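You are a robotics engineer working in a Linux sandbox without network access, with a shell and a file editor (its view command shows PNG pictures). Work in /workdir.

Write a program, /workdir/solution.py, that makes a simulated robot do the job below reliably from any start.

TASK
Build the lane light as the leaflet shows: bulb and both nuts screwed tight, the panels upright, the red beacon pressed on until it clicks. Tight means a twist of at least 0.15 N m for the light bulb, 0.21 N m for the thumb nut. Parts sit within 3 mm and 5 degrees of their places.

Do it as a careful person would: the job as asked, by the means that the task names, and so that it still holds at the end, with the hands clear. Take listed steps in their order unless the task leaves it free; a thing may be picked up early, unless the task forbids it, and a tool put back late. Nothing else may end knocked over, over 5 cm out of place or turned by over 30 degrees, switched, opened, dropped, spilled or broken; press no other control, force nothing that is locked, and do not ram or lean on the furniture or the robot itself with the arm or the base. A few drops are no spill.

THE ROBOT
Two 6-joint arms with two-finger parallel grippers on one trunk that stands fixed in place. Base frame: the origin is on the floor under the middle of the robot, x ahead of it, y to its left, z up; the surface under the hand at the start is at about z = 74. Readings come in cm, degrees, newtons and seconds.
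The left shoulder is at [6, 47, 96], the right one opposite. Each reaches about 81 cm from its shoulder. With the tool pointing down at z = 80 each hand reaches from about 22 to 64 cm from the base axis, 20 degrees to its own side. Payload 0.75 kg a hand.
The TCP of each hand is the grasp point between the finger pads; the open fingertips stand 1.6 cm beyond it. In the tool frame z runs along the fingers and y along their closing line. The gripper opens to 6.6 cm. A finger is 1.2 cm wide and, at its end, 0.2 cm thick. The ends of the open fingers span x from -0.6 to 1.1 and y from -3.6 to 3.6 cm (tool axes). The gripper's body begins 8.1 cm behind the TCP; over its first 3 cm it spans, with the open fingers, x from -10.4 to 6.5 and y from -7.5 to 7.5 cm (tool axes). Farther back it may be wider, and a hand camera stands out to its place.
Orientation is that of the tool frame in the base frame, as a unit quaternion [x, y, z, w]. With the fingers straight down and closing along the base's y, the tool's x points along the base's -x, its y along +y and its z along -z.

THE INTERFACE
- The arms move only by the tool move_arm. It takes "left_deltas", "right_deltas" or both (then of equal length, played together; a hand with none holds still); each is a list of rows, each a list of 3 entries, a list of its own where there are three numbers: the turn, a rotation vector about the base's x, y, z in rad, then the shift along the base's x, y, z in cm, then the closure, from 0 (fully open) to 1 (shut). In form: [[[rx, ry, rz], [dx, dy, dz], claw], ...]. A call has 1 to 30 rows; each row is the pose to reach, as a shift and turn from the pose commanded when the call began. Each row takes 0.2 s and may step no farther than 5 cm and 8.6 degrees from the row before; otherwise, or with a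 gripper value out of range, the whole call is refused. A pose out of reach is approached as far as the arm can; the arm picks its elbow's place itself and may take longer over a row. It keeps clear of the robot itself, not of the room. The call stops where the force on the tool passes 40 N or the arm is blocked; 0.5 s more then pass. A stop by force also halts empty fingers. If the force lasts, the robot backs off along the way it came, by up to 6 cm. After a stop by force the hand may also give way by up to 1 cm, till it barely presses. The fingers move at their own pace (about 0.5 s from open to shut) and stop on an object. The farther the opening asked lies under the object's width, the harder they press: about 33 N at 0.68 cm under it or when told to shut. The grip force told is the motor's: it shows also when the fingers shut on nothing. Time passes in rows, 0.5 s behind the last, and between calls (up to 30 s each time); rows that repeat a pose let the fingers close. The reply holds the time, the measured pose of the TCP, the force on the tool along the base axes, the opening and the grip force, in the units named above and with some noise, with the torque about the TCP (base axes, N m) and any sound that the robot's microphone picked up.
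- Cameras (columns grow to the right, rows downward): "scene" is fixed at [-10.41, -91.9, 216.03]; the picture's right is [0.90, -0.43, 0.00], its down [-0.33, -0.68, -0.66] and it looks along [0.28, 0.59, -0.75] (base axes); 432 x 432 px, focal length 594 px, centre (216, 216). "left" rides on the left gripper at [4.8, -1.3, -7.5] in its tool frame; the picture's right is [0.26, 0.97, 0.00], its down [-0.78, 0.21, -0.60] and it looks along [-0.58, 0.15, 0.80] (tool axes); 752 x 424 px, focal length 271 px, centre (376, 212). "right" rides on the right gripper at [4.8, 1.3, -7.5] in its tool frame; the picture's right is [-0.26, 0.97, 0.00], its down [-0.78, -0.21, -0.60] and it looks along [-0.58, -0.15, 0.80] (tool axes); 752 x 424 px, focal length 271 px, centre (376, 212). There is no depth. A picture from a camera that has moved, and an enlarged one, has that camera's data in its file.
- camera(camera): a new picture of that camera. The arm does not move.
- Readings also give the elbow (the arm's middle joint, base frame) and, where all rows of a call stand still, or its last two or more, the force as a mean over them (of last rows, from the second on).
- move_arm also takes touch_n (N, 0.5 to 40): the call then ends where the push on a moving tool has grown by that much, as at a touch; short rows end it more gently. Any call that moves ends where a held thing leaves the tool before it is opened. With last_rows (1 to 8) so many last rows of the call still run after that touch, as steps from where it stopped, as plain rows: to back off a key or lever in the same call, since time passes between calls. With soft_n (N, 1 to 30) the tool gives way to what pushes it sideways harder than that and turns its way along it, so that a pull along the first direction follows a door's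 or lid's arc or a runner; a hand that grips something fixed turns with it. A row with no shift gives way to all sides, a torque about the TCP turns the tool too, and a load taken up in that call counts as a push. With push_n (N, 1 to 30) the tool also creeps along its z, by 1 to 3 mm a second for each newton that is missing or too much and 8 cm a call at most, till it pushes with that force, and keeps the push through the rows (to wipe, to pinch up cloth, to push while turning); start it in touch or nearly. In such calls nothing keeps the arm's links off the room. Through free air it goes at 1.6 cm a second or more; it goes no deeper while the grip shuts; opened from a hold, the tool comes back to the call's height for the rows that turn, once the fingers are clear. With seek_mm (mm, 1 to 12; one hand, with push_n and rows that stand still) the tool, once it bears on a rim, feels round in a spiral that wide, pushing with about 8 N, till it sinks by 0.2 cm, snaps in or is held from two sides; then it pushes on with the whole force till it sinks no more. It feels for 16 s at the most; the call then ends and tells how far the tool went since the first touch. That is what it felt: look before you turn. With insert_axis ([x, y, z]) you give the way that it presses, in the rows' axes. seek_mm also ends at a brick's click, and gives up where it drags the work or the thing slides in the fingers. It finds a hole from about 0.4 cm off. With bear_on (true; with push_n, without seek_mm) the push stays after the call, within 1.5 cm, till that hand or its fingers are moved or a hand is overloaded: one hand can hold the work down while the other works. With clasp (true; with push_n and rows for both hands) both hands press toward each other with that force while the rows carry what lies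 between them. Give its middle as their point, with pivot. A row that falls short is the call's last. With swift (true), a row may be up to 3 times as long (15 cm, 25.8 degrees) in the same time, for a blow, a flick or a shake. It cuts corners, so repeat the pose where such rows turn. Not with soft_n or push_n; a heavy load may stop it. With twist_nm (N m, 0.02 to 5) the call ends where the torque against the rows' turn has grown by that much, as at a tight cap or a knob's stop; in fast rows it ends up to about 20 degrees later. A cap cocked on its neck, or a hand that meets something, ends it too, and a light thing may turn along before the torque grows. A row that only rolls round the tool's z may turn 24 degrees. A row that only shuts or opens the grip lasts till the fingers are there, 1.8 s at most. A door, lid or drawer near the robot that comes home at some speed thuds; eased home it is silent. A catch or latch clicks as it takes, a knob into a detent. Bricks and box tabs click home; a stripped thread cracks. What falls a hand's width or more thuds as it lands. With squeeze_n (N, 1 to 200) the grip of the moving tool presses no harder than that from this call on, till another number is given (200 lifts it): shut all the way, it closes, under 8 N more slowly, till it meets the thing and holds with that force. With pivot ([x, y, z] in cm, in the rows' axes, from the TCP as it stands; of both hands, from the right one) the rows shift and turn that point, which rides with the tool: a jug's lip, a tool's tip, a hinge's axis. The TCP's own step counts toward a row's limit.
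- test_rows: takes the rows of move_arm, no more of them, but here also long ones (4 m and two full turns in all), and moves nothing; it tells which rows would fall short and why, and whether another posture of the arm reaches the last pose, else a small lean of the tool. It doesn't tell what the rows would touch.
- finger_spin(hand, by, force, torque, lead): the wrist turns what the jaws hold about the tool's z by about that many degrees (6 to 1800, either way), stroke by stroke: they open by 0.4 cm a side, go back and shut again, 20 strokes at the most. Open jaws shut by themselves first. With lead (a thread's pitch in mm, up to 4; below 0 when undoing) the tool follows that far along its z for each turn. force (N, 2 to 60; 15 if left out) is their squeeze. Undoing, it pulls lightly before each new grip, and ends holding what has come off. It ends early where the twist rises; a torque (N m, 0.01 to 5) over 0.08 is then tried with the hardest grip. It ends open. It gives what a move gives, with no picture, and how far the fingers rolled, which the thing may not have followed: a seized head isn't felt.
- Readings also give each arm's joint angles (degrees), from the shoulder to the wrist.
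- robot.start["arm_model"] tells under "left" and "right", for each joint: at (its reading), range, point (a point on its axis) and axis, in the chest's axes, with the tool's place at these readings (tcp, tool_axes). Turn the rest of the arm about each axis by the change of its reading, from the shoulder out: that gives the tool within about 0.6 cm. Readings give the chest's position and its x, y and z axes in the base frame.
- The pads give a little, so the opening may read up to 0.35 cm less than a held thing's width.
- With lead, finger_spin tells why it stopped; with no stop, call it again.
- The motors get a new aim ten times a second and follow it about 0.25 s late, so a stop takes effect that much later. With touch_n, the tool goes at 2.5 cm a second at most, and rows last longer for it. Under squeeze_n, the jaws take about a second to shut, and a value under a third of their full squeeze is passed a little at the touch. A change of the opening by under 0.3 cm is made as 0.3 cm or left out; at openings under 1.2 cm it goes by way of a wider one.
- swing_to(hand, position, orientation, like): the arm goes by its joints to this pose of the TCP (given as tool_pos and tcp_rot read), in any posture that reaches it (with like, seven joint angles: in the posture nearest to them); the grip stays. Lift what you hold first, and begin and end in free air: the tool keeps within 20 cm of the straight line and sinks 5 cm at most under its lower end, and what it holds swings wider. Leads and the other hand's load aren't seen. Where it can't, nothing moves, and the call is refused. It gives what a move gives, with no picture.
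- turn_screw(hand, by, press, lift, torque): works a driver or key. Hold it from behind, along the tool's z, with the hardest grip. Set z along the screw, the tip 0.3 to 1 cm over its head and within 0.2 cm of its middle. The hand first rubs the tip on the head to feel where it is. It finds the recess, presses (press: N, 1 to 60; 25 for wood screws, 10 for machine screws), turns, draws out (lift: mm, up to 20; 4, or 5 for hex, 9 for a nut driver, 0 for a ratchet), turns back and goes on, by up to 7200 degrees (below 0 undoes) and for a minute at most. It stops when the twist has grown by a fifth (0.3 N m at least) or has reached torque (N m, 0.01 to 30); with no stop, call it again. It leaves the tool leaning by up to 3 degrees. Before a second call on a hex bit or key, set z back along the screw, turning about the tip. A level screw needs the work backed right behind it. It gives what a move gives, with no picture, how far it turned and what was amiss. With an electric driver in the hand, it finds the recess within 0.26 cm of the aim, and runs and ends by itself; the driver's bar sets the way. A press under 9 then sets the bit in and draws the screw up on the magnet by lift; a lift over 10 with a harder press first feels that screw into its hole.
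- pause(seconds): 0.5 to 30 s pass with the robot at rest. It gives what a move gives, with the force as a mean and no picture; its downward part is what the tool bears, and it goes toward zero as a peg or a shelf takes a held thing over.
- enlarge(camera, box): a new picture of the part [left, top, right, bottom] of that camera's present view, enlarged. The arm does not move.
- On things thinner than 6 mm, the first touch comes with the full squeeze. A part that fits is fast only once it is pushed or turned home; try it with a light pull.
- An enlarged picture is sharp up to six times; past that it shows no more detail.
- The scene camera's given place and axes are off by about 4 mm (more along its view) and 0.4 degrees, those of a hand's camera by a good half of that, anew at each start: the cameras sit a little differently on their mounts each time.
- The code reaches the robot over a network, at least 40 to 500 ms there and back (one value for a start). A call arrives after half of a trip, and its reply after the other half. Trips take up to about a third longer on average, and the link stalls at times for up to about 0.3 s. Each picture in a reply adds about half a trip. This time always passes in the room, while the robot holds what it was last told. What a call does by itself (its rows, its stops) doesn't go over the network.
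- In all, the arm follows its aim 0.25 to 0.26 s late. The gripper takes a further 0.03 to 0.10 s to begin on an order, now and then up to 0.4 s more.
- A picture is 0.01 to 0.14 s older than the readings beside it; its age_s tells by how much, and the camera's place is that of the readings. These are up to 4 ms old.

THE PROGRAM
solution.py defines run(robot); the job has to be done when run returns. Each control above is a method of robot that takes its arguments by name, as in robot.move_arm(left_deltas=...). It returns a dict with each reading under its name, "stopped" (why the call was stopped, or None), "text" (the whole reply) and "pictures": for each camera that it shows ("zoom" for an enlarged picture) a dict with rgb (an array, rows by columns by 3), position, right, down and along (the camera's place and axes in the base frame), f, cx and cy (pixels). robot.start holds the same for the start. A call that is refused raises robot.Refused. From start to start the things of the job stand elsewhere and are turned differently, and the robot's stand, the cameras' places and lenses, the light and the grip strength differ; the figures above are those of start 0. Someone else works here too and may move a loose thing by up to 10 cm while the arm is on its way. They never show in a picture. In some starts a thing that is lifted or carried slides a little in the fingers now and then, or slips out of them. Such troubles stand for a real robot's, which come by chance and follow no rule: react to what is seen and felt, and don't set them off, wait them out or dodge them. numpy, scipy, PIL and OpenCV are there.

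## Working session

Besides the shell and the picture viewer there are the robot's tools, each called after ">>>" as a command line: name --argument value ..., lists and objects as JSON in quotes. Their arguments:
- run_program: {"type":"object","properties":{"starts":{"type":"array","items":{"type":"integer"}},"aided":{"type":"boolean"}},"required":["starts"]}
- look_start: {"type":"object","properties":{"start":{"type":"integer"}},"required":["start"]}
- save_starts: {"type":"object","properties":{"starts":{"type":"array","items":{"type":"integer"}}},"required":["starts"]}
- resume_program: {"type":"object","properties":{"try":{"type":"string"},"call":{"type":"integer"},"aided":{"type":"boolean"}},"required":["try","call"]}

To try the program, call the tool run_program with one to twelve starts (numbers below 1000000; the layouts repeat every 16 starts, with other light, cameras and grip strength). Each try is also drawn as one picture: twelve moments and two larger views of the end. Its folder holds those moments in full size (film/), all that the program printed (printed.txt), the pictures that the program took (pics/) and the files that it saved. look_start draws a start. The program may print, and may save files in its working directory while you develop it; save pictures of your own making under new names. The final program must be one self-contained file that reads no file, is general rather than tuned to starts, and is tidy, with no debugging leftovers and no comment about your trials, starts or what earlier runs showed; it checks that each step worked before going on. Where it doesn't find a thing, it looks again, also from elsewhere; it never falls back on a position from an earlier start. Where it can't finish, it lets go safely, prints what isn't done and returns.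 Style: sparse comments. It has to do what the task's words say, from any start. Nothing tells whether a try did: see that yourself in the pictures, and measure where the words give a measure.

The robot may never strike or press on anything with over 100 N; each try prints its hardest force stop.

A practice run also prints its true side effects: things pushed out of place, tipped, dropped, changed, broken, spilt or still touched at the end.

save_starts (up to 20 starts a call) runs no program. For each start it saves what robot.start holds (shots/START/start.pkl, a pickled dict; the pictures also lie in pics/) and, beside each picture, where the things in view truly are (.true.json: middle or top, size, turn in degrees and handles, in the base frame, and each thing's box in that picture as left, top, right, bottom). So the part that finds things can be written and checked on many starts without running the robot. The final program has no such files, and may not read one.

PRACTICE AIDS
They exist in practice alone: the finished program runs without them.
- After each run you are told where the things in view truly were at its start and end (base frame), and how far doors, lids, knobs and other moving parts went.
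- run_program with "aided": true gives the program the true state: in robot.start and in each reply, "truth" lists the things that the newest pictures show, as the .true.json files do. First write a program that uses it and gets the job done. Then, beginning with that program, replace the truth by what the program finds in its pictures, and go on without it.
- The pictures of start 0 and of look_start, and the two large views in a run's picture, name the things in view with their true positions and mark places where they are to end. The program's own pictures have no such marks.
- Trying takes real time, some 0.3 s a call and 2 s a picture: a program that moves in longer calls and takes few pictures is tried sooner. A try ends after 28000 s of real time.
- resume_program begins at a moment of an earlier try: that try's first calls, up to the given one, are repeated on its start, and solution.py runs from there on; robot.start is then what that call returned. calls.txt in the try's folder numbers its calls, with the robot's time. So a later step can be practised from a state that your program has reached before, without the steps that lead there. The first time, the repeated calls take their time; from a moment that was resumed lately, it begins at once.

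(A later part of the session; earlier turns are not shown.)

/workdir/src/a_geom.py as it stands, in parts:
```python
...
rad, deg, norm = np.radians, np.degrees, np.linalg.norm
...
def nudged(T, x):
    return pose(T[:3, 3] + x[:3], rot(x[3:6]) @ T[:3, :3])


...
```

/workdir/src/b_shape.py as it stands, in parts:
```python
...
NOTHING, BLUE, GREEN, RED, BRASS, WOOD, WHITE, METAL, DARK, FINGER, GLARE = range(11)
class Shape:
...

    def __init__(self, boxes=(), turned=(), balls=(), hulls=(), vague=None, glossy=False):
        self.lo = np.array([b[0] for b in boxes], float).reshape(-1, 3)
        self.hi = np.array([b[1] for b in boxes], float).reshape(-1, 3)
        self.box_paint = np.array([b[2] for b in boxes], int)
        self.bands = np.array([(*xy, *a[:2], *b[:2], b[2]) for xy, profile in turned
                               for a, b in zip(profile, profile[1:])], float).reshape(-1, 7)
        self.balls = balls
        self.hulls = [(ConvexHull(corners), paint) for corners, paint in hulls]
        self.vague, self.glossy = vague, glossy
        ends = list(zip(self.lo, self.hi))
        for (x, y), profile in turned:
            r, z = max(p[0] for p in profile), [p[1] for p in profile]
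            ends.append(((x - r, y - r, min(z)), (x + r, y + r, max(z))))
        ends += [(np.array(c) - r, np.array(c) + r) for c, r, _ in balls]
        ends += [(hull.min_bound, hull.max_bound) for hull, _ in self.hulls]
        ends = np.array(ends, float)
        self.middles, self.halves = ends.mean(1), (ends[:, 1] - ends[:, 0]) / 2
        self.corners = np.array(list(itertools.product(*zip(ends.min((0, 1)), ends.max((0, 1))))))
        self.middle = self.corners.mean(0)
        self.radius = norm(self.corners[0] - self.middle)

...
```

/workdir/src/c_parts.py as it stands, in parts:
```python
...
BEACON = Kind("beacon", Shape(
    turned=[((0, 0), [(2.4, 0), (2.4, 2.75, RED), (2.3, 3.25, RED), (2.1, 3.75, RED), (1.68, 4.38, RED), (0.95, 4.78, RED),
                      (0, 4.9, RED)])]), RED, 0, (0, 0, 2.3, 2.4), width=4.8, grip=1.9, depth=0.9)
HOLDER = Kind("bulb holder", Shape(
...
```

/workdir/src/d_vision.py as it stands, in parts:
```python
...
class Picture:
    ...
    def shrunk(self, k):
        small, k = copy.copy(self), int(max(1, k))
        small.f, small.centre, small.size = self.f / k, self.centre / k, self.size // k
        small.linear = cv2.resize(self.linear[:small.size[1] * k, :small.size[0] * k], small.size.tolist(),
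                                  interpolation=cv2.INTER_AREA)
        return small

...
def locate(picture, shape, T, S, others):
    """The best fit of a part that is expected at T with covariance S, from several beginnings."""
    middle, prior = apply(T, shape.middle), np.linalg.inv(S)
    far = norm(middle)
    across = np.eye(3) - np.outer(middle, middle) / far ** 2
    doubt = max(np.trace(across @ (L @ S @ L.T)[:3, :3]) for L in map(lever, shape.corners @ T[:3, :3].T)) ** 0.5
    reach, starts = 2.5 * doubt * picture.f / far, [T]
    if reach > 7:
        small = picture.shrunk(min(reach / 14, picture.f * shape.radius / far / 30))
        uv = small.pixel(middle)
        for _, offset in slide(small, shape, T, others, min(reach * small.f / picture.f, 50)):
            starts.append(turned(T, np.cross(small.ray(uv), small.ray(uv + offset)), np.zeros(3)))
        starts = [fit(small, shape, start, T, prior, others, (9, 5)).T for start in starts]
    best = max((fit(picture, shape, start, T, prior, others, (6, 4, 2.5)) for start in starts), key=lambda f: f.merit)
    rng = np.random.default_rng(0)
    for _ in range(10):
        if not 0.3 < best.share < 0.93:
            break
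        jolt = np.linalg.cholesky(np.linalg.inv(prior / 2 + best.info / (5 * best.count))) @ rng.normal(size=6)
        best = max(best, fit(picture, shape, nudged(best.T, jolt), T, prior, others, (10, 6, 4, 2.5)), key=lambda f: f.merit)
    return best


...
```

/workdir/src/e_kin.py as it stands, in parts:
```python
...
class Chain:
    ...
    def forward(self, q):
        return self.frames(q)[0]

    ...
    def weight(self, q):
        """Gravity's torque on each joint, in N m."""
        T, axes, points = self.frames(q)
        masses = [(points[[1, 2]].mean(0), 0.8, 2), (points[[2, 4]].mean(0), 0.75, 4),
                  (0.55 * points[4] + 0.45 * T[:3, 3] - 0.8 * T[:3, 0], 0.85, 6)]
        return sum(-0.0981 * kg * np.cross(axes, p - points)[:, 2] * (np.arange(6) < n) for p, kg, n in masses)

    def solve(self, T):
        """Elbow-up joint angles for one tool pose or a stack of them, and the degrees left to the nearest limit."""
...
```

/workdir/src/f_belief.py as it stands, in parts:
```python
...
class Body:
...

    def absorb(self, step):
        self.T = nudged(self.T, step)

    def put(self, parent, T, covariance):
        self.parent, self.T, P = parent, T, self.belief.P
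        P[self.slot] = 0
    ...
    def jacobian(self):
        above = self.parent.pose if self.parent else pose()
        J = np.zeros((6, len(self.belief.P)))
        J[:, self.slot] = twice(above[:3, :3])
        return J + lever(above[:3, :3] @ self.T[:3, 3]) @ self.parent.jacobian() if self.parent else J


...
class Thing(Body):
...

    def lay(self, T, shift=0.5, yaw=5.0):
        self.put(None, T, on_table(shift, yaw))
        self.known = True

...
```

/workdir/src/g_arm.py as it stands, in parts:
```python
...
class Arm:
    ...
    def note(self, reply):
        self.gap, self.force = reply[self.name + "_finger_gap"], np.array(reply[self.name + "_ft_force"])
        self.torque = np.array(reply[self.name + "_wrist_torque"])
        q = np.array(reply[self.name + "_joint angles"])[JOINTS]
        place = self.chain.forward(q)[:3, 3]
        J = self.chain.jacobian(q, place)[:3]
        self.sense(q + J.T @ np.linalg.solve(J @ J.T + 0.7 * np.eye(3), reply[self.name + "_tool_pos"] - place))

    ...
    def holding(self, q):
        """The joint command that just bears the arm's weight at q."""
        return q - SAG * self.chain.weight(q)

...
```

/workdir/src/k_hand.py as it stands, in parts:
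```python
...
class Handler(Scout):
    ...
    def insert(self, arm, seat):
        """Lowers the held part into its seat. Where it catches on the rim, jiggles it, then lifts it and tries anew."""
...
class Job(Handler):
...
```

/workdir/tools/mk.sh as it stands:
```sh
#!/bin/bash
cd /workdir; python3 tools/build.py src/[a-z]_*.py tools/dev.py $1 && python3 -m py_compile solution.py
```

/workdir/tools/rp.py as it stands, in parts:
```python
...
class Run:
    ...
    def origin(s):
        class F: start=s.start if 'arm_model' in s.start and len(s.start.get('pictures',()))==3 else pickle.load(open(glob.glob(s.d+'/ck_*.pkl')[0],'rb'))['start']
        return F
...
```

View /tmp/m.png

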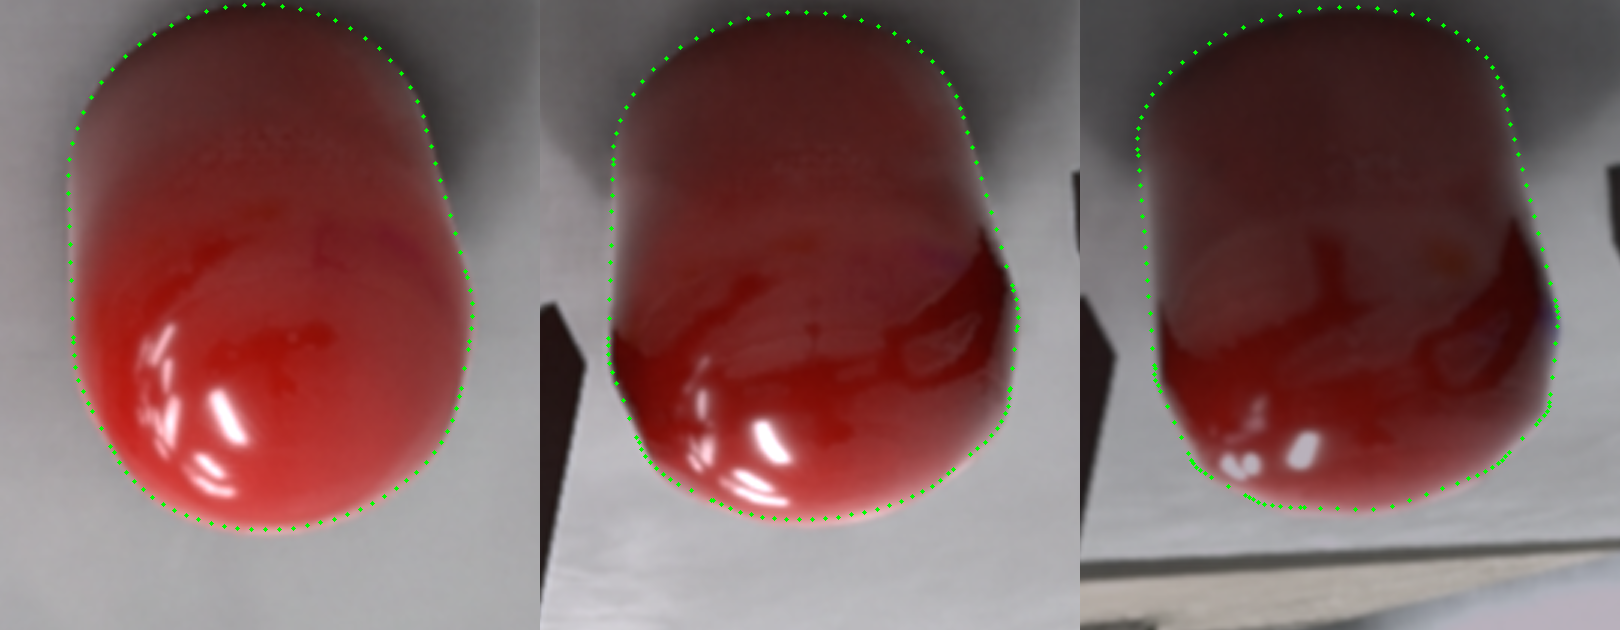

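```bash
cd /workdir; python3 - <<'E'
import re
def sub(f,a,b,n=1):
    s=open(f).read();assert s.count(a)>=1,(f,a);open(f,'w').write(s.replace(a,b) if n==0 else s.replace(a,b,n))
sub('src/b_shape.py','vague=None, glossy=False):','vague=None, glossy=False, detail=99.0):')
sub('src/b_shape.py','self.vague, self.glossy = vague, glossy','self.vague, self.glossy, self.detail = vague, glossy, detail')
sub('src/c_parts.py','''    turned=[((0, 0), [(2.4, 0), (2.4, 2.75, RED), (2.3, 3.25, RED), (2.1, 3.75, RED), (1.68, 4.38, RED), (0.95, 4.78, RED),
                      (0, 4.9, RED)])]), RED,''','''    turned=[((0, 0), [(2.4, 0), (2.4, 3.05, RED), (2.08, 4.08, RED), (1.4, 4.6, RED), (0, 4.9, RED)])], detail=8),
    RED,''')
sub('src/d_vision.py','''    far = norm(middle)
    across =''','''    far = norm(middle)
    picture = picture.shrunk(picture.f / far / shape.detail)
    across =''')
sub('src/f_belief.py','''    def lay(self, T''','''    def absorb(self, step):
        spin = self.T[:3, 2] * (self.T[:3, 2] @ step[3:]) * (self.kind.period == 0)
        super().absorb(step - np.r_[0, 0, 0, spin])

    def lay(self, T''')
E
cat > tools/sub.py <<'E'
def sub(f,a,b,n=1):
    f='/workdir/src/'+[x for x in __import__('os').listdir('/workdir/src') if x.startswith(f+'_')][0] if len(f)==1 else f
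    s=open(f).read();assert s.count(a)>=1,(f,a);open(f,'w').write(s.replace(a,b) if n==0 else s.replace(a,b,n))
def cut(f,a,b,new):
    """replace from the start of a up to (not including) b"""
    f='/workdir/src/'+[x for x in __import__('os').listdir('/workdir/src') if x.startswith(f+'_')][0] if len(f)==1 else f
    s=open(f).read();i=s.index(a);k=s.index(b,i) if b else len(s);open(f,'w').write(s[:i]+new+s[k:])
E
tools/mk.sh /tmp/x8.py
```

```text
(no output)
```

>>> run_program --starts '[13,4]'

```text
start 13: the program ran to its end; ended at 606 s after 310 calls; force stops 1, the hardest at 48 N; side effects: none; picture: runs/023_start13/film.png
truly, at the start (base frame, cm): side panel middle [40.8, 25.1, 79.9], turned -73.0 degrees; number panel middle [49.4, 27.7, 79.9], turned -73.0 degrees; side panel middle [45.1, 26.4, 79.9], turned -73.0 degrees; number panel middle [53.7, 29.0, 79.9], turned -73.0 degrees; lamp roof middle [48.9, -20.3, 75.2], turned -78.0 degrees; light bulb middle [30.5, 9.1, 75.9], turned 146.0 degrees; thumb nut middle [23.9, -26.0, 74.7], turned 112.0 degrees; thumb nut middle [25.0, -33.3, 74.7], turned 106.0 degrees; red beacon middle [33.8, -30.7, 76.4], turned -69.0 degrees; bulb holder middle [28.0, -15.0, 75.0], turned -90.0 degrees; panel rack middle [47.5, 27.1, 75.0], turned -73.0 degrees
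truly, at the end (base frame, cm): side panel middle [40.8, 25.1, 79.9], turned -73.0 degrees; number panel middle [49.4, 27.7, 79.9], turned -73.0 degrees; side panel middle [45.1, 26.4, 79.9], turned -73.0 degrees; number panel middle [53.7, 29.0, 79.9], turned -73.0 degrees; lamp roof middle [41.1, 4.1, 89.2], turned -90.0 degrees; light bulb middle [30.5, 9.1, 75.9], turned 146.0 degrees; thumb nut middle [23.9, -26.0, 74.7], turned 112.0 degrees; thumb nut middle [35.5, 12.5, 89.3], turned -68.0 degrees; red beacon middle [41.1, 4.1, 91.2], turned -124.0 degrees; panel rack middle [47.5, 27.1, 75.0], turned -73.0 degrees; bulb holder middle [28.0, -15.0, 75.0], turned -90.0 degrees; leaflet middle [71.6, 15.4, 87.3], turned -94.0 degrees
0 [ 0.21  0.19 11.6  -0.78 -1.48] [ -8.2 -12.6  18.1] [] None
[122] -2.40 [ 0.34  0.38 11.39 -1.12 -1.87] [-4.3 -4.6 16.6] [] None
[123] -2.80 [ 0.44  0.49 11.27 -1.41 -2.17] [-5.1 -9.5 20.4] [] None
[127] beacon [ 0.39  0.49 11.45 -1.69 -2.17]
[128] beacon [ 0.39  0.49 11.45 -1.69 -2.17]
[129] beacon [ 0.39  0.49 11.45 -1.69 -2.17]
[129] r30(4.6)
[165] deeper 0.55
[169] thumb nut [-5.47  8.51 12.06 -0.21 -1.11]
[170] thumb nut [-5.47  8.48 12.15 -0.42 -0.49]
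[171] thumb nut [-5.47  8.48 12.14 -0.42 -0.43]
[183] 0 12.16 -275.00 270 269.39 None 2.57 [ 3.6 -4.3 -6.8] [0.06 0.06 0.04] []
[194] 1 12.09 -275.00 270 269.34 None 2.69 [ 0.  -2.1  8.5] [0.08 0.12 0.02] []
[203] 2 12.01 -275.00 270 269.41 None 2.57 [ 0.7 -0.8  8.4] [ 0.09 -0.03 -0.02] []
[213] 3 11.94 -275.00 270 269.99 None 2.69 [ 1.8 -1.4  3. ] [-0.04 -0.09  0.01] []
[224] 4 11.86 -275.00 270 270.01 None 2.61 [-2.3  1.7  6.3] [-0.01 -0.17 -0.01] []
[233] 5 11.78 -275.00 270 269.75 None 2.69 [-0.3  0.3  7. ] [ 0.05 -0.04  0.  ] []
[243] 6 11.71 -275.00 270 269.91 None 2.61 [ 0.8 -1.1  9. ] [ 0.18 -0.02  0.02] []
[253] 7 11.63 -275.00 270 269.47 None 2.61 [ 1.7 -1.7  8. ] [0.14 0.17 0.02] []
[260] 8 11.56 -275.00 270 94.87 stopped in row 30 (left hand): the torque grew by the amount asked; the commanded pose is now the measured one 2.22 [-2.6  1.9  2.8] [-0.19 -0.04  0.04] []
[268] 9 11.55 -275.00 270 95.93 stopped in row 27 (left hand): the held thing left the tool; the commanded pose is now the measured one 0.00 [ 0.1 -0.2 -0.3] [-0.04  0.01 -0.03] []
[276] 10 11.56 -275.00 270 100.37 stopped in row 30 (left hand): the force on the tool passed its limit at 48 N (the readings are from after the stop); the commanded pose is now the measured one 0.00 [-1.8  2.7  5.6] [ 0.04  0.05 -0.02] ['stops so far: 1, the hardest at 48 N']
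[284] 11 11.56 -275.00 270 88.98 stopped in row 27 (left hand): the torque grew by the amount asked; the commanded pose is now the measured one 0.74 [-2.9  4.3  7. ] [0.08 0.02 0.01] ['stops so far: 1, the hardest at 48 N']
[298] 12 11.56 -275.00 270 85.68 stopped in row 28 (left hand): the torque grew by the amount asked; the commanded pose is now the measured one 0.62 [-2.5  1.9  2.8] [0.11 0.09 0.01] ['stops so far: 1, the hardest at 48 N']
[306] 13 11.56 -275.00 270 12.18 stopped in row 7 (left hand): the torque grew by the amount asked; the commanded pose is now the measured one 2.61 [-0.6  0.1 -0.6] [-0.02  0.04 -0.01] ['stops so far: 1, the hardest at 48 N']
[310] 11.56

start 4: the program ran to its end; ended at 551 s after 269 calls; force stops 0; side effects: none; picture: runs/023_start4/film.png
truly, at the start (base frame, cm): side panel middle [37.2, 34.1, 79.9], turned -90.0 degrees; number panel middle [46.2, 34.1, 79.9], turned -90.0 degrees; side panel middle [41.7, 34.1, 79.9], turned -90.0 degrees; number panel middle [50.7, 34.0, 79.9], turned -90.0 degrees; lamp roof middle [51.6, -18.8, 75.2], turned -130.0 degrees; light bulb middle [30.1, 8.1, 75.9], turned -173.0 degrees; thumb nut middle [28.6, -2.0, 74.7], turned -127.0 degrees; thumb nut middle [42.8, -38.4, 74.7], turned -152.0 degrees; red beacon middle [30.6, -25.4, 76.4], turned -10.0 degrees; bulb holder middle [33.0, -10.0, 75.0], turned -90.0 degrees; panel rack middle [44.2, 34.1, 75.0], turned -90.0 degrees
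truly, at the end (base frame, cm): side panel middle [37.2, 34.1, 79.9], turned -90.0 degrees; number panel middle [46.2, 34.1, 79.9], turned -90.0 degrees; side panel middle [41.7, 34.1, 79.9], turned -90.0 degrees; number panel middle [50.7, 34.0, 79.9], turned -90.0 degrees; lamp roof middle [46.1, 9.1, 89.2], turned -90.0 degrees; light bulb middle [30.1, 8.1, 75.9], turned -173.0 degrees; thumb nut middle [40.5, 17.5, 89.3], turned -130.0 degrees; red beacon middle [46.1, 9.1, 91.1], turned 95.0 degrees; panel rack middle [44.2, 34.1, 75.0], turned -90.0 degrees; bulb holder middle [33.0, -10.0, 75.0], turned -90.0 degrees; leaflet middle [78.1, -0.3, 87.3], turned -94.0 degrees
[29] r42(5.2)
[63] roof [ 0.06  0.05 10.99 -0.22 -0.07]
[64] roof [ 0.07  0.06 11.   -0.25 -0.03]
[65] roof [ 0.07  0.07 11.   -0.25 -0.05]
[65] r36(5.0)
[101] 0.40 [ 0.09  0.03 12.05 -0.27 -0.15] [-5.4 -7.9 -0.8] [] None
[102] 0.00 [ 0.14  0.13 11.7  -0.39 -0.41] [1.7 1.4 4.8] [] None
[103] -0.40 [ 0.15  0.2  11.71 -0.41 -0.59] [-3.1 -3.4  5.2] [] None
[104] -0.80 [ 0.16  0.23 11.72 -0.58 -0.69] [-2.8 -5.5 13.5] [] None
[105] -1.20 [ 0.17  0.23 11.7  -0.65 -0.88] [-4.8 -8.1 14.1] [] None
[106] -1.60 [ 0.17  0.29 11.64 -0.9  -1.31] [ -7.5 -11.5  13.4] [] None
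[107] -2.00 [ 0.24  0.35 11.35 -1.04 -1.3 ] [-6.1 -7.9 12.4] ['heard: snap'] None
[108] -2.40 [ 0.26  0.4  11.35 -1.18 -1.69] [-6.  -8.7 17. ] [] None
[109] -2.80 [ 0.29  0.42 11.32 -1.5  -1.95] [ -9.4 -13.6  16.8] [] None
[113] beacon [ 0.28  0.41 11.43 -1.47 -2.1 ]
[114] beacon [ 0.21  0.32 11.52 -2.1  -2.75]
[115] beacon [ 0.21  0.32 11.52 -2.1  -2.75]
[115] l6(2.1)
[158] deeper 0.57
[162] thumb nut [-5.45  8.51 12.14 -0.13 -0.14]
[163] thumb nut [-5.47  8.53 12.24 -0.24 -0.25]
[164] thumb nut [-5.48  8.52 12.23 -0.19 -0.34]
[175] 0 12.22 -265.00 270 269.74 None 2.58 [ 4.7 -4.1 -6.8] [-0.01 -0.02  0.03] []
[186] 1 12.13 -265.00 270 269.33 None 2.62 [0.  0.4 1.8] [-0.07 -0.08  0.03] []
[196] 2 12.06 -265.00 270 269.91 None 2.62 [ 2.4 -2.  -0.4] [ 0.1   0.05 -0.02] []
[207] 3 11.99 -265.00 270 269.81 None 2.70 [ 2.1 -1.1  1.6] [-0.02 -0.05  0.06] []
[219] 4 11.95 -265.00 270 269.42 None 2.58 [ 3.5 -2.2  0.4] [0.08 0.06 0.04] []
[229] 5 11.89 -265.00 270 269.60 None 2.70 [ 4.2 -2.1 -0.4] [0.2  0.07 0.  ] []
[239] 6 11.81 -265.00 270 269.55 None 2.58 [ 3.1 -3.  -5.6] [-0.01 -0.12  0.04] []
[249] 7 11.73 -265.00 270 269.65 None 2.70 [ 2.6 -2.3 -0.7] [-0.18 -0.07  0.  ] []
[257] 8 11.65 -265.00 270 46.65 stopped in row 20 (left hand): the torque grew by the amount asked; the commanded pose is now the measured one 2.58 [1.  0.4 0.3] [ 0.04 -0.03 -0.1 ] []
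[265] 9 11.60 -265.00 270 11.20 stopped in row 6 (left hand): the torque grew by the amount asked; the commanded pose is now the measured one 2.62 [-0.5  0.8 -0.2] [-0.09 -0.14 -0.1 ] []
[269] 11.60
```

```bash
cd /workdir; cat > /tmp/k1.py <<'E'
import sys;sys.path.insert(0,'/workdir/tools')
from rp import *
# replay commands: track commanded pose -> joint command, regress on torque from force reading
for name,side,rng in (('023/13','right',(112,124)),('023/4','right',(99,110))):
    R=Run(name);j=Job(R.origin());arm=j.arms[side=='right'];ch=arm.chain
    cmd=arm.command.copy();Tc=ch.forward(cmd)
    for n,nm,k,r in R.log:
        if nm=='move_arm' and side+'_deltas' in k:
            row=k[side+'_deltas'][-1];Tc=nudged(Tc,np.r_[row[1],row[0]])
            arm.note(r)
            if r['stopped']: Tc=ch.forward(arm.q)
            if rng[0]<=n<=rng[1]:
                c=ch.solve(Tc)[0];J=deg(ch.jacobian(arm.q,ch.forward(arm.q)[:3,3]))
                tau=J.T@np.r_[arm.force/100,arm.torque]
                print(n,'slack',c-arm.holding(arm.q),'tau',-tau,'F',arm.force,'w',ch.weight(arm.q)[[1,2,3]],[l for l in r['text'].split('\n') if 'heard' in l])
E
python3 /tmp/k1.py; grep -n "" runs/023_start13/log.txt | sed -n '/\[25[3-9]\]/,/\[276\]/p' | cut -c1-200 | head -50
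```

```text
115 slack [ 0.09 -1.05  0.61  0.43 -0.28 -0.3 ] tau [-0.06  0.26  2.11  0.02  1.69  0.02] F [ 5.6  8.1 -0.1] w [ 8.68  3.91 -0.03] []
116 slack [ 0.07  1.06  0.12  0.44  0.18 -0.34] tau [0.55 2.68 2.04 0.13 0.62 0.03] F [2.1 1.3 4.4] w [ 8.67  3.9  -0.03] []
117 slack [ 0.08  1.32  0.29  0.37  0.17 -0.37] tau [-0.62  5.97  3.78 -0.24  0.83  0.01] F [-0.2  1.4  9.8] w [ 8.67  3.9  -0.03] []
118 slack [ 0.09  1.6   0.51  0.4  -0.16 -0.41] tau [ 0.85  8.1   3.84  0.15 -0.01  0.  ] F [-1.6 -4.7 13.9] w [ 8.66  3.9  -0.03] []
119 slack [ 0.09  2.    0.44  0.42 -0.18 -0.45] tau [ 0.34  9.03  3.67 -0.09 -0.54 -0.06] F [-4.3 -7.  15.8] w [ 8.65  3.9  -0.03] []
120 slack [ 0.09  2.29  0.62  0.44 -0.4  -0.49] tau [ 1.   10.41  4.12  0.11 -0.65 -0.04] F [-4.6 -9.3 18.1] w [ 8.64  3.91 -0.03] []
121 slack [ 0.12  2.64  0.65  0.28 -0.58 -0.53] tau [ 0.34 10.35  3.16 -0.08 -1.33 -0.03] F [ -8.2 -12.6  18.1] w [ 8.63  3.91 -0.03] []
122 slack [ 0.11  2.62  0.9   0.3  -0.29 -0.27] tau [-0.41  9.73  4.54 -0.2   0.02 -0.09] F [-4.3 -4.6 16.6] w [ 8.65  3.91 -0.03] []
123 slack [ 0.06  2.76  1.06  0.51 -0.18 -0.61] tau [ 0.83 12.02  5.08  0.14 -0.27  0.  ] F [-5.1 -9.5 20.4] w [ 8.66  3.91 -0.03] []
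124 slack [-0.11  0.02 -0.13  0.51 -0.19 -0.4 ] tau [ 0.25  0.12 -0.48  0.05 -0.36 -0.03] F [-1.4 -2.6  0.2] w [ 8.66  3.91 -0.03] []
101 slack [-0.07  0.74 -0.54  0.28  0.27 -0.18] tau [ 0.12 -0.9  -1.97 -0.01 -1.57 -0.04] F [-5.4 -7.9 -0.8] w [ 9.47  4.08 -0.03] []
102 slack [ 0.08  0.65  0.63  0.55  0.02 -0.36] tau [0.39 3.24 2.21 0.06 0.73 0.  ] F [1.7 1.4 4.8] w [ 9.48  4.09 -0.03] []
103 slack [ 0.07  0.74  1.19  0.51 -0.45 -0.64] tau [-0.39  3.3   1.26 -0.16 -0.21 -0.04] F [-3.1 -3.4  5.2] w [ 9.48  4.09 -0.03] []
104 slack [ 0.09  0.93  1.53  0.46 -0.82 -0.42] tau [0.58 8.8  4.27 0.08 0.36 0.03] F [-2.8 -5.5 13.5] w [ 9.48  4.09 -0.03] []
105 slack [ 0.08  1.26  1.55  0.45 -0.97 -0.4 ] tau [ 0.53  9.05  3.91  0.   -0.09 -0.05] F [-4.8 -8.1 14.1] w [ 9.47  4.09 -0.03] []
106 slack [ 0.1   1.75  1.07  0.19 -0.49 -0.28] tau [ 0.34  8.55  3.   -0.01 -0.64 -0.02] F [ -7.5 -11.5  13.4] w [ 9.46  4.09 -0.03] []
107 slack [ 0.02  1.6   1.54  0.5  -0.71 -0.65] tau [-0.31  7.89  3.14 -0.2  -0.29 -0.05] F [-6.1 -7.9 12.4] w [ 9.47  4.09 -0.03] ['heard: snap']
108 slack [-0.16  2.01  1.35  0.59 -0.53 -0.83] tau [ 0.08 11.05  4.96 -0.01  0.19  0.03] F [-6.  -8.7 17. ] w [ 9.46  4.09 -0.03] []
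109 slack [-0.19  2.5   0.97  0.74 -0.23 -0.9 ] tau [ 0.13 10.67  3.81 -0.13 -0.68 -0.08] F [ -9.4 -13.6  16.8] w [ 9.45  4.09 -0.03] []
110 slack [-0.15 -0.29 -0.04  0.93 -0.27 -1.25] tau [ 0.53  1.89  0.01  0.03 -0.75 -0.02] F [-3.4 -6.3  3.3] w [ 9.44  4.09 -0.02] []
294:[253] 7 11.63 -275.00 270 269.47 None 2.61 [ 1.7 -1.7  8. ] [0.14 0.17 0.02] []
295:[254]   grip left (4.95,) gap 4.91 0.10
296:[257]     see left base NO 4/5 [-0.01 -0.04 -0.02 -0.03  0.01 -0.01] 0.4s
297:[257]     see left thumb nut ok 64/67 [ 0.02 -0.03  0.04 -0.04 -0.06 -0.01] 0.1s
298:[258]     see right base NO 7/7 [-0.01 -0.   -0.01  0.    0.06  0.  ] 0.1s
299:[258]     see right thumb nut ok 62/67 [-0.    0.02 -0.01  0.02  0.03 -0.  ] 0.3s
300:[258]   settle left True 0 [-0.03 -0.02 -0.06 -0.04 -0.06  0.21] -> [-0.03 -0.02 -0.06 -0.04 -0.06  0.21]
301:[259]   grip left (0, 25) gap 2.69 22.10
302:[260]    !! move_arm stopped in row 30 (left hand): the torque grew by the amount asked; the commanded pose is now the measured one ['stopped in row 30 (left hand): the torque grew by the amount a
303:[260] 8 11.56 -275.00 270 94.87 stopped in row 30 (left hand): the torque grew by the amount asked; the commanded pose is now the measured one 2.22 [-2.6  1.9  2.8] [-0.19 -0.04  0.04] []
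304:[261]   grip left (4.95,) gap 4.99 0.00
305:[263]     see left base NO 0/0 [-0.5  -0.25 -0.06 -0.55  1.22 -0.39] 0.1s
306:[263]     see left thumb nut ok 58/62 [ 0.01 -0.02  0.03 -0.03 -0.04 -0.01] 0.1s
307:[264]     see right base NO 7/8 [-0.01 -0.01 -0.01  0.    0.04  0.01] 0.5s
308:[264]     see right thumb nut ok 62/67 [0.01 0.02 0.   0.02 0.01 0.  ] 0.2s
309:[266]   settle left True 2 [ 0.34 -0.04  1.13  0.82 -1.32  0.59] -> [ 0.05 -0.06  0.05 -0.66 -0.48  0.13]
310:[267]   grip left (0, 25) gap 2.61 22.10
311:[268]    !! move_arm stopped in row 27 (left hand): the held thing left the tool; the commanded pose is now the measured one ['stopped in row 27 (left hand): the held thing left the tool; the comm
312:[268] 9 11.55 -275.00 270 95.93 stopped in row 27 (left hand): the held thing left the tool; the commanded pose is now the measured one 0.00 [ 0.1 -0.2 -0.3] [-0.04  0.01 -0.03] []
313:[269]   grip left (4.95,) gap 4.91 0.20
314:[271]     see left base NO 0/0 [ 0.2   0.11  0.03  0.24 -0.48  0.17] 0.1s
315:[271]     see left thumb nut ok 61/65 [ 0.    0.01  0.05  0.   -0.01  0.  ] 0.1s
316:[272]     see right base NO 7/9 [-0.01 -0.   -0.    0.    0.04  0.01] 0.5s
317:[272]     see right thumb nut ok 63/67 [-0.   -0.07  0.01  0.    0.01 -0.  ] 0.0s
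318:[274]   settle left True 2 [ 0.28  0.16  0.95  0.67 -1.29  0.08] -> [-0.03 -0.05 -0.02 -1.03 -0.66 -0.44]
319:[275]   grip left (0, 25) gap 2.61 22.50
320:[276]    !! move_arm stopped in row 30 (left hand): the force on the tool passed its limit at 48 N (the readings are from after the stop); the commanded pose is now the measured one ['stops so far
```

View /workdir/runs/023_start13/film.png

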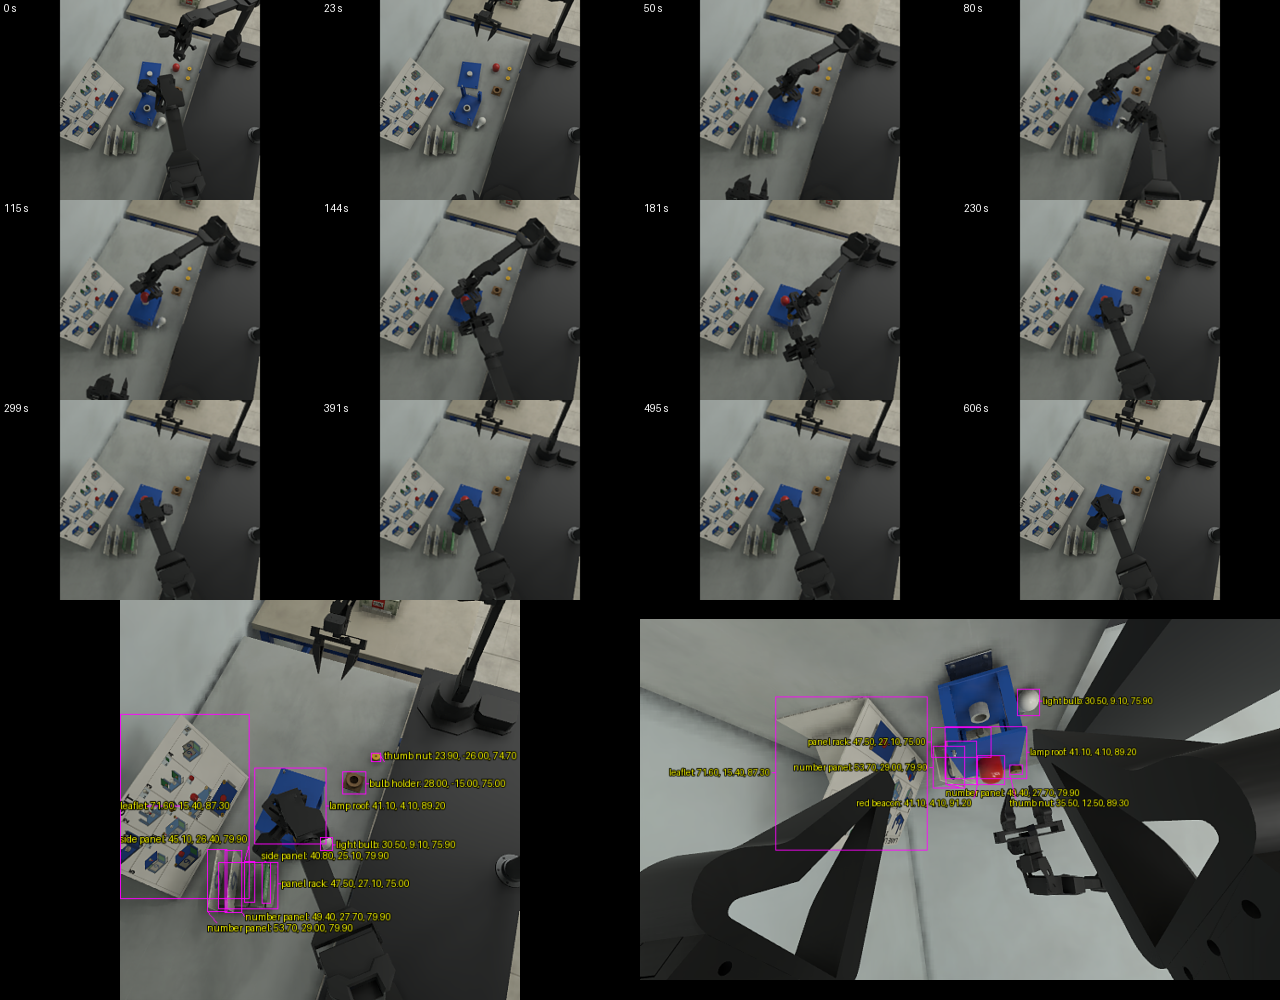

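```bash
cd /workdir; grep -h "end: sim" runs/023*/log.txt; cat > /tmp/k1.py <<'E'
import sys;sys.path.insert(0,'/workdir/tools')
from rp import *
D=[]
for name in ('023/13','023/4','022/13','022/4'):
  for side in ('left','right'):
    R=Run(name);j=Job(R.origin());arm=j.arms[side=='right'];ch=arm.chain
    Tc=ch.forward(arm.command);prev=None
    for n,nm,k,r in R.log:
        if nm=='move_arm' and side+'_deltas' in k:
            row=k[side+'_deltas'][-1];Tc=nudged(Tc,np.r_[row[1],row[0]])
            arm.note(r)
            if r['stopped']: Tc=ch.forward(arm.q);prev=None;continue
            c=ch.solve(Tc)[0];J=deg(ch.jacobian(arm.q,ch.forward(arm.q)[:3,3]))
            tau=-J.T@np.r_[arm.force/100,arm.torque];now=(arm.q.copy(),c-arm.q,tau)
            if prev is not None and np.abs(now[0]-prev[0]).max()<4: D.append(np.r_[now[1]-prev[1],now[2]-prev[2]])
            prev=now
D=np.array(D);print(len(D))
for i in range(6):
    x,y=D[:,i],D[:,6+i];k=(x@y)/(x@x);print(i,'Nm/deg',round(k,3),'rev',round((y@y)/(x@y),3),'corr',np.corrcoef(x,y)[0,1].round(2),x.std().round(2),y.std().round(2))
E
python3 /tmp/k1.py
```

```text
[310] end: sim 606.00 real 662.39 cpu 47.46
[269] end: sim 549.40 real 576.33 cpu 57.31
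255
0 Nm/deg 0.681 rev 32.297 corr 0.15 0.1 0.45
1 Nm/deg 0.911 rev 6.28 corr 0.38 0.71 1.7
2 Nm/deg 1.435 rev 7.377 corr 0.44 0.44 1.44
3 Nm/deg 0.064 rev 8.063 corr 0.09 0.22 0.16
4 Nm/deg 0.062 rev 138.309 corr 0.02 0.32 0.93
5 Nm/deg 0.017 rev 1.128 corr 0.12 0.3 0.04
```

```bash
cd /workdir; ls -l --time-style=full-iso solution.py runs/023*/log.txt runs/023*/film.png; cat tools/pl.py; sed -n '/r30(4.6)/,/\[171\]/p' runs/023_start13/log.txt | cut -c1-170 | grep -v "see .* base"
```

```text
-rw-r--r-- 1 agent agent 971521 1970-01-01 00:00:00.000000000 +0000 runs/023_start13/film.png
-rw-r--r-- 1 agent agent  28785 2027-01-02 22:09:29.218138701 +0000 runs/023_start13/log.txt
-rw-r--r-- 1 agent agent 942878 1970-01-01 00:00:00.000000000 +0000 runs/023_start4/film.png
-rw-r--r-- 1 agent agent  22462 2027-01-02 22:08:02.804298274 +0000 runs/023_start4/log.txt
-rw-r--r-- 1 agent agent  87727 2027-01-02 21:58:15.697971959 +0000 solution.py
import sys;sys.path.insert(0,'/workdir/tools')
from rp import *
C={0:(46.8,20.5),1:(52,16),2:(51.6,7),3:(46.3,-5.9),4:(47,10.3),5:(52,15),6:(52,16),7:(41.2,26.6),8:(42,11),9:(52,15),10:(47,14),11:(52,1),12:(47,17),13:(41,4),14:(47,12),15:(51.4,18.8)}
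class Fake:
    def __init__(s,n): s.start=pickle.load(open(f'/workdir/shots/{n}/start.pkl','rb'))
def truth(n):
    out={}
    for f in glob.glob(f'/workdir/shots/{n}/pics/*.true.json'):
        for t in json.load(open(f))['things']: out[(t['name'],tuple(t['centre']))]=t
    return list(out.values())
def world(n):
    j=Job(Fake(n));j.lamp.lay(LAMP.resting(*C[n],0));nuts=list(j.nuts)
    for t in truth(n):
        x,y,_=t['centre'];nm=t['name']
        if nm=='lamp roof': j.roof.lay(ROOF.resting(x,y,t['yaw']-90))
        if nm=='light bulb': j.bulb.lay(BULB.resting(x,y,(n*67)%360))
        if nm=='thumb nut': nuts.pop().lay(NUT.resting(x,y,0))
        if nm=='red beacon': j.beacon.lay(BEACON.resting(x,y,0))
        if nm=='bulb holder': j.holder.lay(HOLDER.resting(x,y,t['yaw']))
        if nm=='panel rack':
            j.rack.lay(RACK.resting(x,y,t['yaw']))
            for part,yy in zip(j.panels,SLOTS): part.put(j.rack,yy,np.zeros((6,6)));part.known=True
    j.chart()
    return j
def show(c):
    return ' + '.join('NONE' if k.arm is None else f"{k.arm.name[0]}{deg(np.arccos(-k.grasp[2,2])):.0f}({k.cost:.1f})"+(f">{k.seat.at()[:2,3].round()}" if k is not c[-1] and k.seat else '') for k in c)
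if __name__=='__main__':
  for n in map(int,sys.argv[1:]):
    j=world(n);L=j.lamp;out=[]
    jobs=[(j.bulb,Seat(L,pose(UP*5.95),2.05,.9)),
      (j.panels[0],Seat(L,pose((0,-8.33,0)),11)),(j.panels[1],Seat(L,pose((0,8.33,0)),11)),
      (j.panels[2],Seat(L,flat(5.33,0,90,0),11)),(j.panels[3],Seat(L,flat(-5.33,0,90,0),11)),
      (j.roof,Seat(L,pose((0,0,POST_TOP)),1.65)),*[(k,Seat(L,pose((*xy,ROOF_TOP)),1.05,.6)) for k,xy in zip(j.nuts,STUDS)],(j.beacon,Seat(L,pose((0,0,ROOF_TOP)),1.8))]
    for t,seat in jobs:
        if not t.known: continue
        t0=time.time();c,b=j.plan(t,seat);dt=time.time()-t0;out.append(f"{t.kind.name[:4]} {show(c)}"+(f" BLOCK{len(b)}" if b else '')+(f' {dt:.0f}s' if dt>3 else ''))
        t.put(L,seat.home,np.zeros((6,6)))
    print(n,' | '.join(out),flush=True)
[129] r30(4.6)
[132]     see right thumb nut ok 58/70 [-0.06 -0.1   0.03 -0.07  0.09 -3.04] 0.2s
[133]   straight right [-0.1  -0.19 -0.44 -0.46  0.7   0.07] F [1.2 0.1 0.7]
[134]     see right thumb nut ok 59/65 [-0.03 -0.03  0.04 -0.04  0.02  4.48] 0.2s
[134]   settle right True 0 [ 0.13 -0.05  0.06 -0.42  0.67  0.08] -> [ 0.13 -0.05  0.06 -0.42  0.67  0.08]
[135]   straight right [-0.28 -0.03 -0.23 -0.37  0.65  0.09] F [1.1 0.  0.6]
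[136]     see right thumb nut ok 64/70 [ 0.03 -0.    0.02 -0.01 -0.01 -1.51] 0.2s
[137]   straight right [-0.23 -0.03 -0.05  0.15  0.05  0.05] F [ 2.9  2.3 -1.8]
[138]   settle right True 1 [-0.12  0.03  0.19  0.15  0.05  0.05] -> [-0.06 -0.05  0.04  0.2  -0.42  0.21]
[139]   grip right (0,) gap 2.61 33.40
[140]   straight right [-0.11 -0.12 -0.07 -0.08  0.1   0.18] F [ 2.3  1.7 -2.9]
[141]     see right thumb nut ok 50/52 [-0.02 -0.01  0.03 -0.04  0.18  0.01] 0.1s
[141]   pick thumb nut in hand [-0.04  0.   -0.06 -0.26  0.9   0.09]
[147]     see right thumb nut ok 48/50 [ 0.02  0.   -0.15  0.83 -0.91  0.09] 0.1s
[148]     see left thumb nut ok 21/24 [-0.17 -0.04 -0.08 -0.1   0.07  0.11] 0.3s
[149]     see scene thumb nut ok 21/23 [ 0.12 -0.07  0.01 -0.41  0.23 -0.12] 0.3s
[149]   watch 0.07 [-0.52 -0.25  4.02] lean [-1.04 -0.99]
[150]   straight right [ 0.02  0.1   0.03 -0.12 -0.31 -0.  ] F [-4.2 -7.4 -2. ]
[151]     see right thumb nut ok 47/50 [ 0.    0.   -0.03 -0.08 -0.09 -0.02] 0.1s
[152]     see left thumb nut ok 19/19 [ 0.02 -0.04  0.02  0.05 -0.18  0.01] 0.2s
[153]     see scene thumb nut NO 12/14 [-0.01  0.02  0.04  0.01  0.05  0.01] 0.3s
[153]   watch 0.09 [0.03 0.08 2.11] lean [-0.6  0. ]
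[154]   settle right True 1 [ 0.03  0.08  0.66 -0.14 -0.59 -0.01] -> [ 0.03 -0.02 -0.13 -0.51  0.17 -0.66]
[155]     see right thumb nut ok 48/51 [ 0.    0.01 -0.03 -0.07 -0.04 -0.02] 0.1s
[156]     see left thumb nut ok 19/19 [ 0.01 -0.01  0.02  0.1  -0.12  0.01] 0.1s
[157]     see scene thumb nut NO 13/13 [-0.02  0.03  0.05  0.03  0.03  0.01] 0.1s
[157]   watch 0.09 [ 0.04 -0.02  1.34] lean [0.01 0.34]
[158]   straight right [ 0.03 -0.1  -0.04  0.12  0.16 -0.32] F [ 3.9 10.5  0. ]
[159]   straight right [ 0.05 -0.04 -0.03  0.32 -0.07 -0.04] F [-1.8 -3.4  4.9]
[159]   sink to 0.75 got 0.52 F [-1.8 -3.4  4.9]
[160]     see right thumb nut ok 45/50 [-0.01 -0.   -0.05 -0.08  0.03 -0.07] 0.3s
[161]     see left thumb nut ok 18/18 [ 0.    0.01  0.03  0.1  -0.18  0.  ] 0.1s
[162]     see scene thumb nut ok 14/15 [-0.02 -0.   -0.02 -0.07  0.11  0.01] 0.1s
[162]   watch 0.07 [ 0.03 -0.02  0.53] lean [-0.13 -0.42]
[162]   sink to 0.75 got 0.53 F [-1.8 -3.4  4.9]
[163]   straight right [ 0.04 -0.01  0.32  0.41 -0.27  0.2 ] F [-3.6 -7.4  3.1]
[164]   straight right [ 0.04 -0.01  0.55  0.44 -0.23  0.11] F [-3.8 -8.7  4.9]
[165]   straight right [ 0.04  0.01  0.79  0.36 -0.2   0.07] F [ -6.7 -14.6   8. ]
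[165]   sink to 0.00 got 0.55 F [ -6.7 -14.6   8. ]
[165] deeper 0.55
[167]   grip right (4.95,) gap 4.99 0.00
[168]   straight right [ 0.04  0.19 -0.03  0.52 -0.01 -0.39] F [4.7 9.1 0.2]
[169]     see right thumb nut ok 59/66 [-0.03 -0.02 -0.12  0.76  0.05  0.01] 0.3s
[169] thumb nut [-5.47  8.51 12.06 -0.21 -1.11]
[170]     see left thumb nut ok 71/71 [-0.01 -0.03  0.09 -0.62 -0.23 -0.01] 0.1s
[170] thumb nut [-5.47  8.48 12.15 -0.42 -0.49]
```

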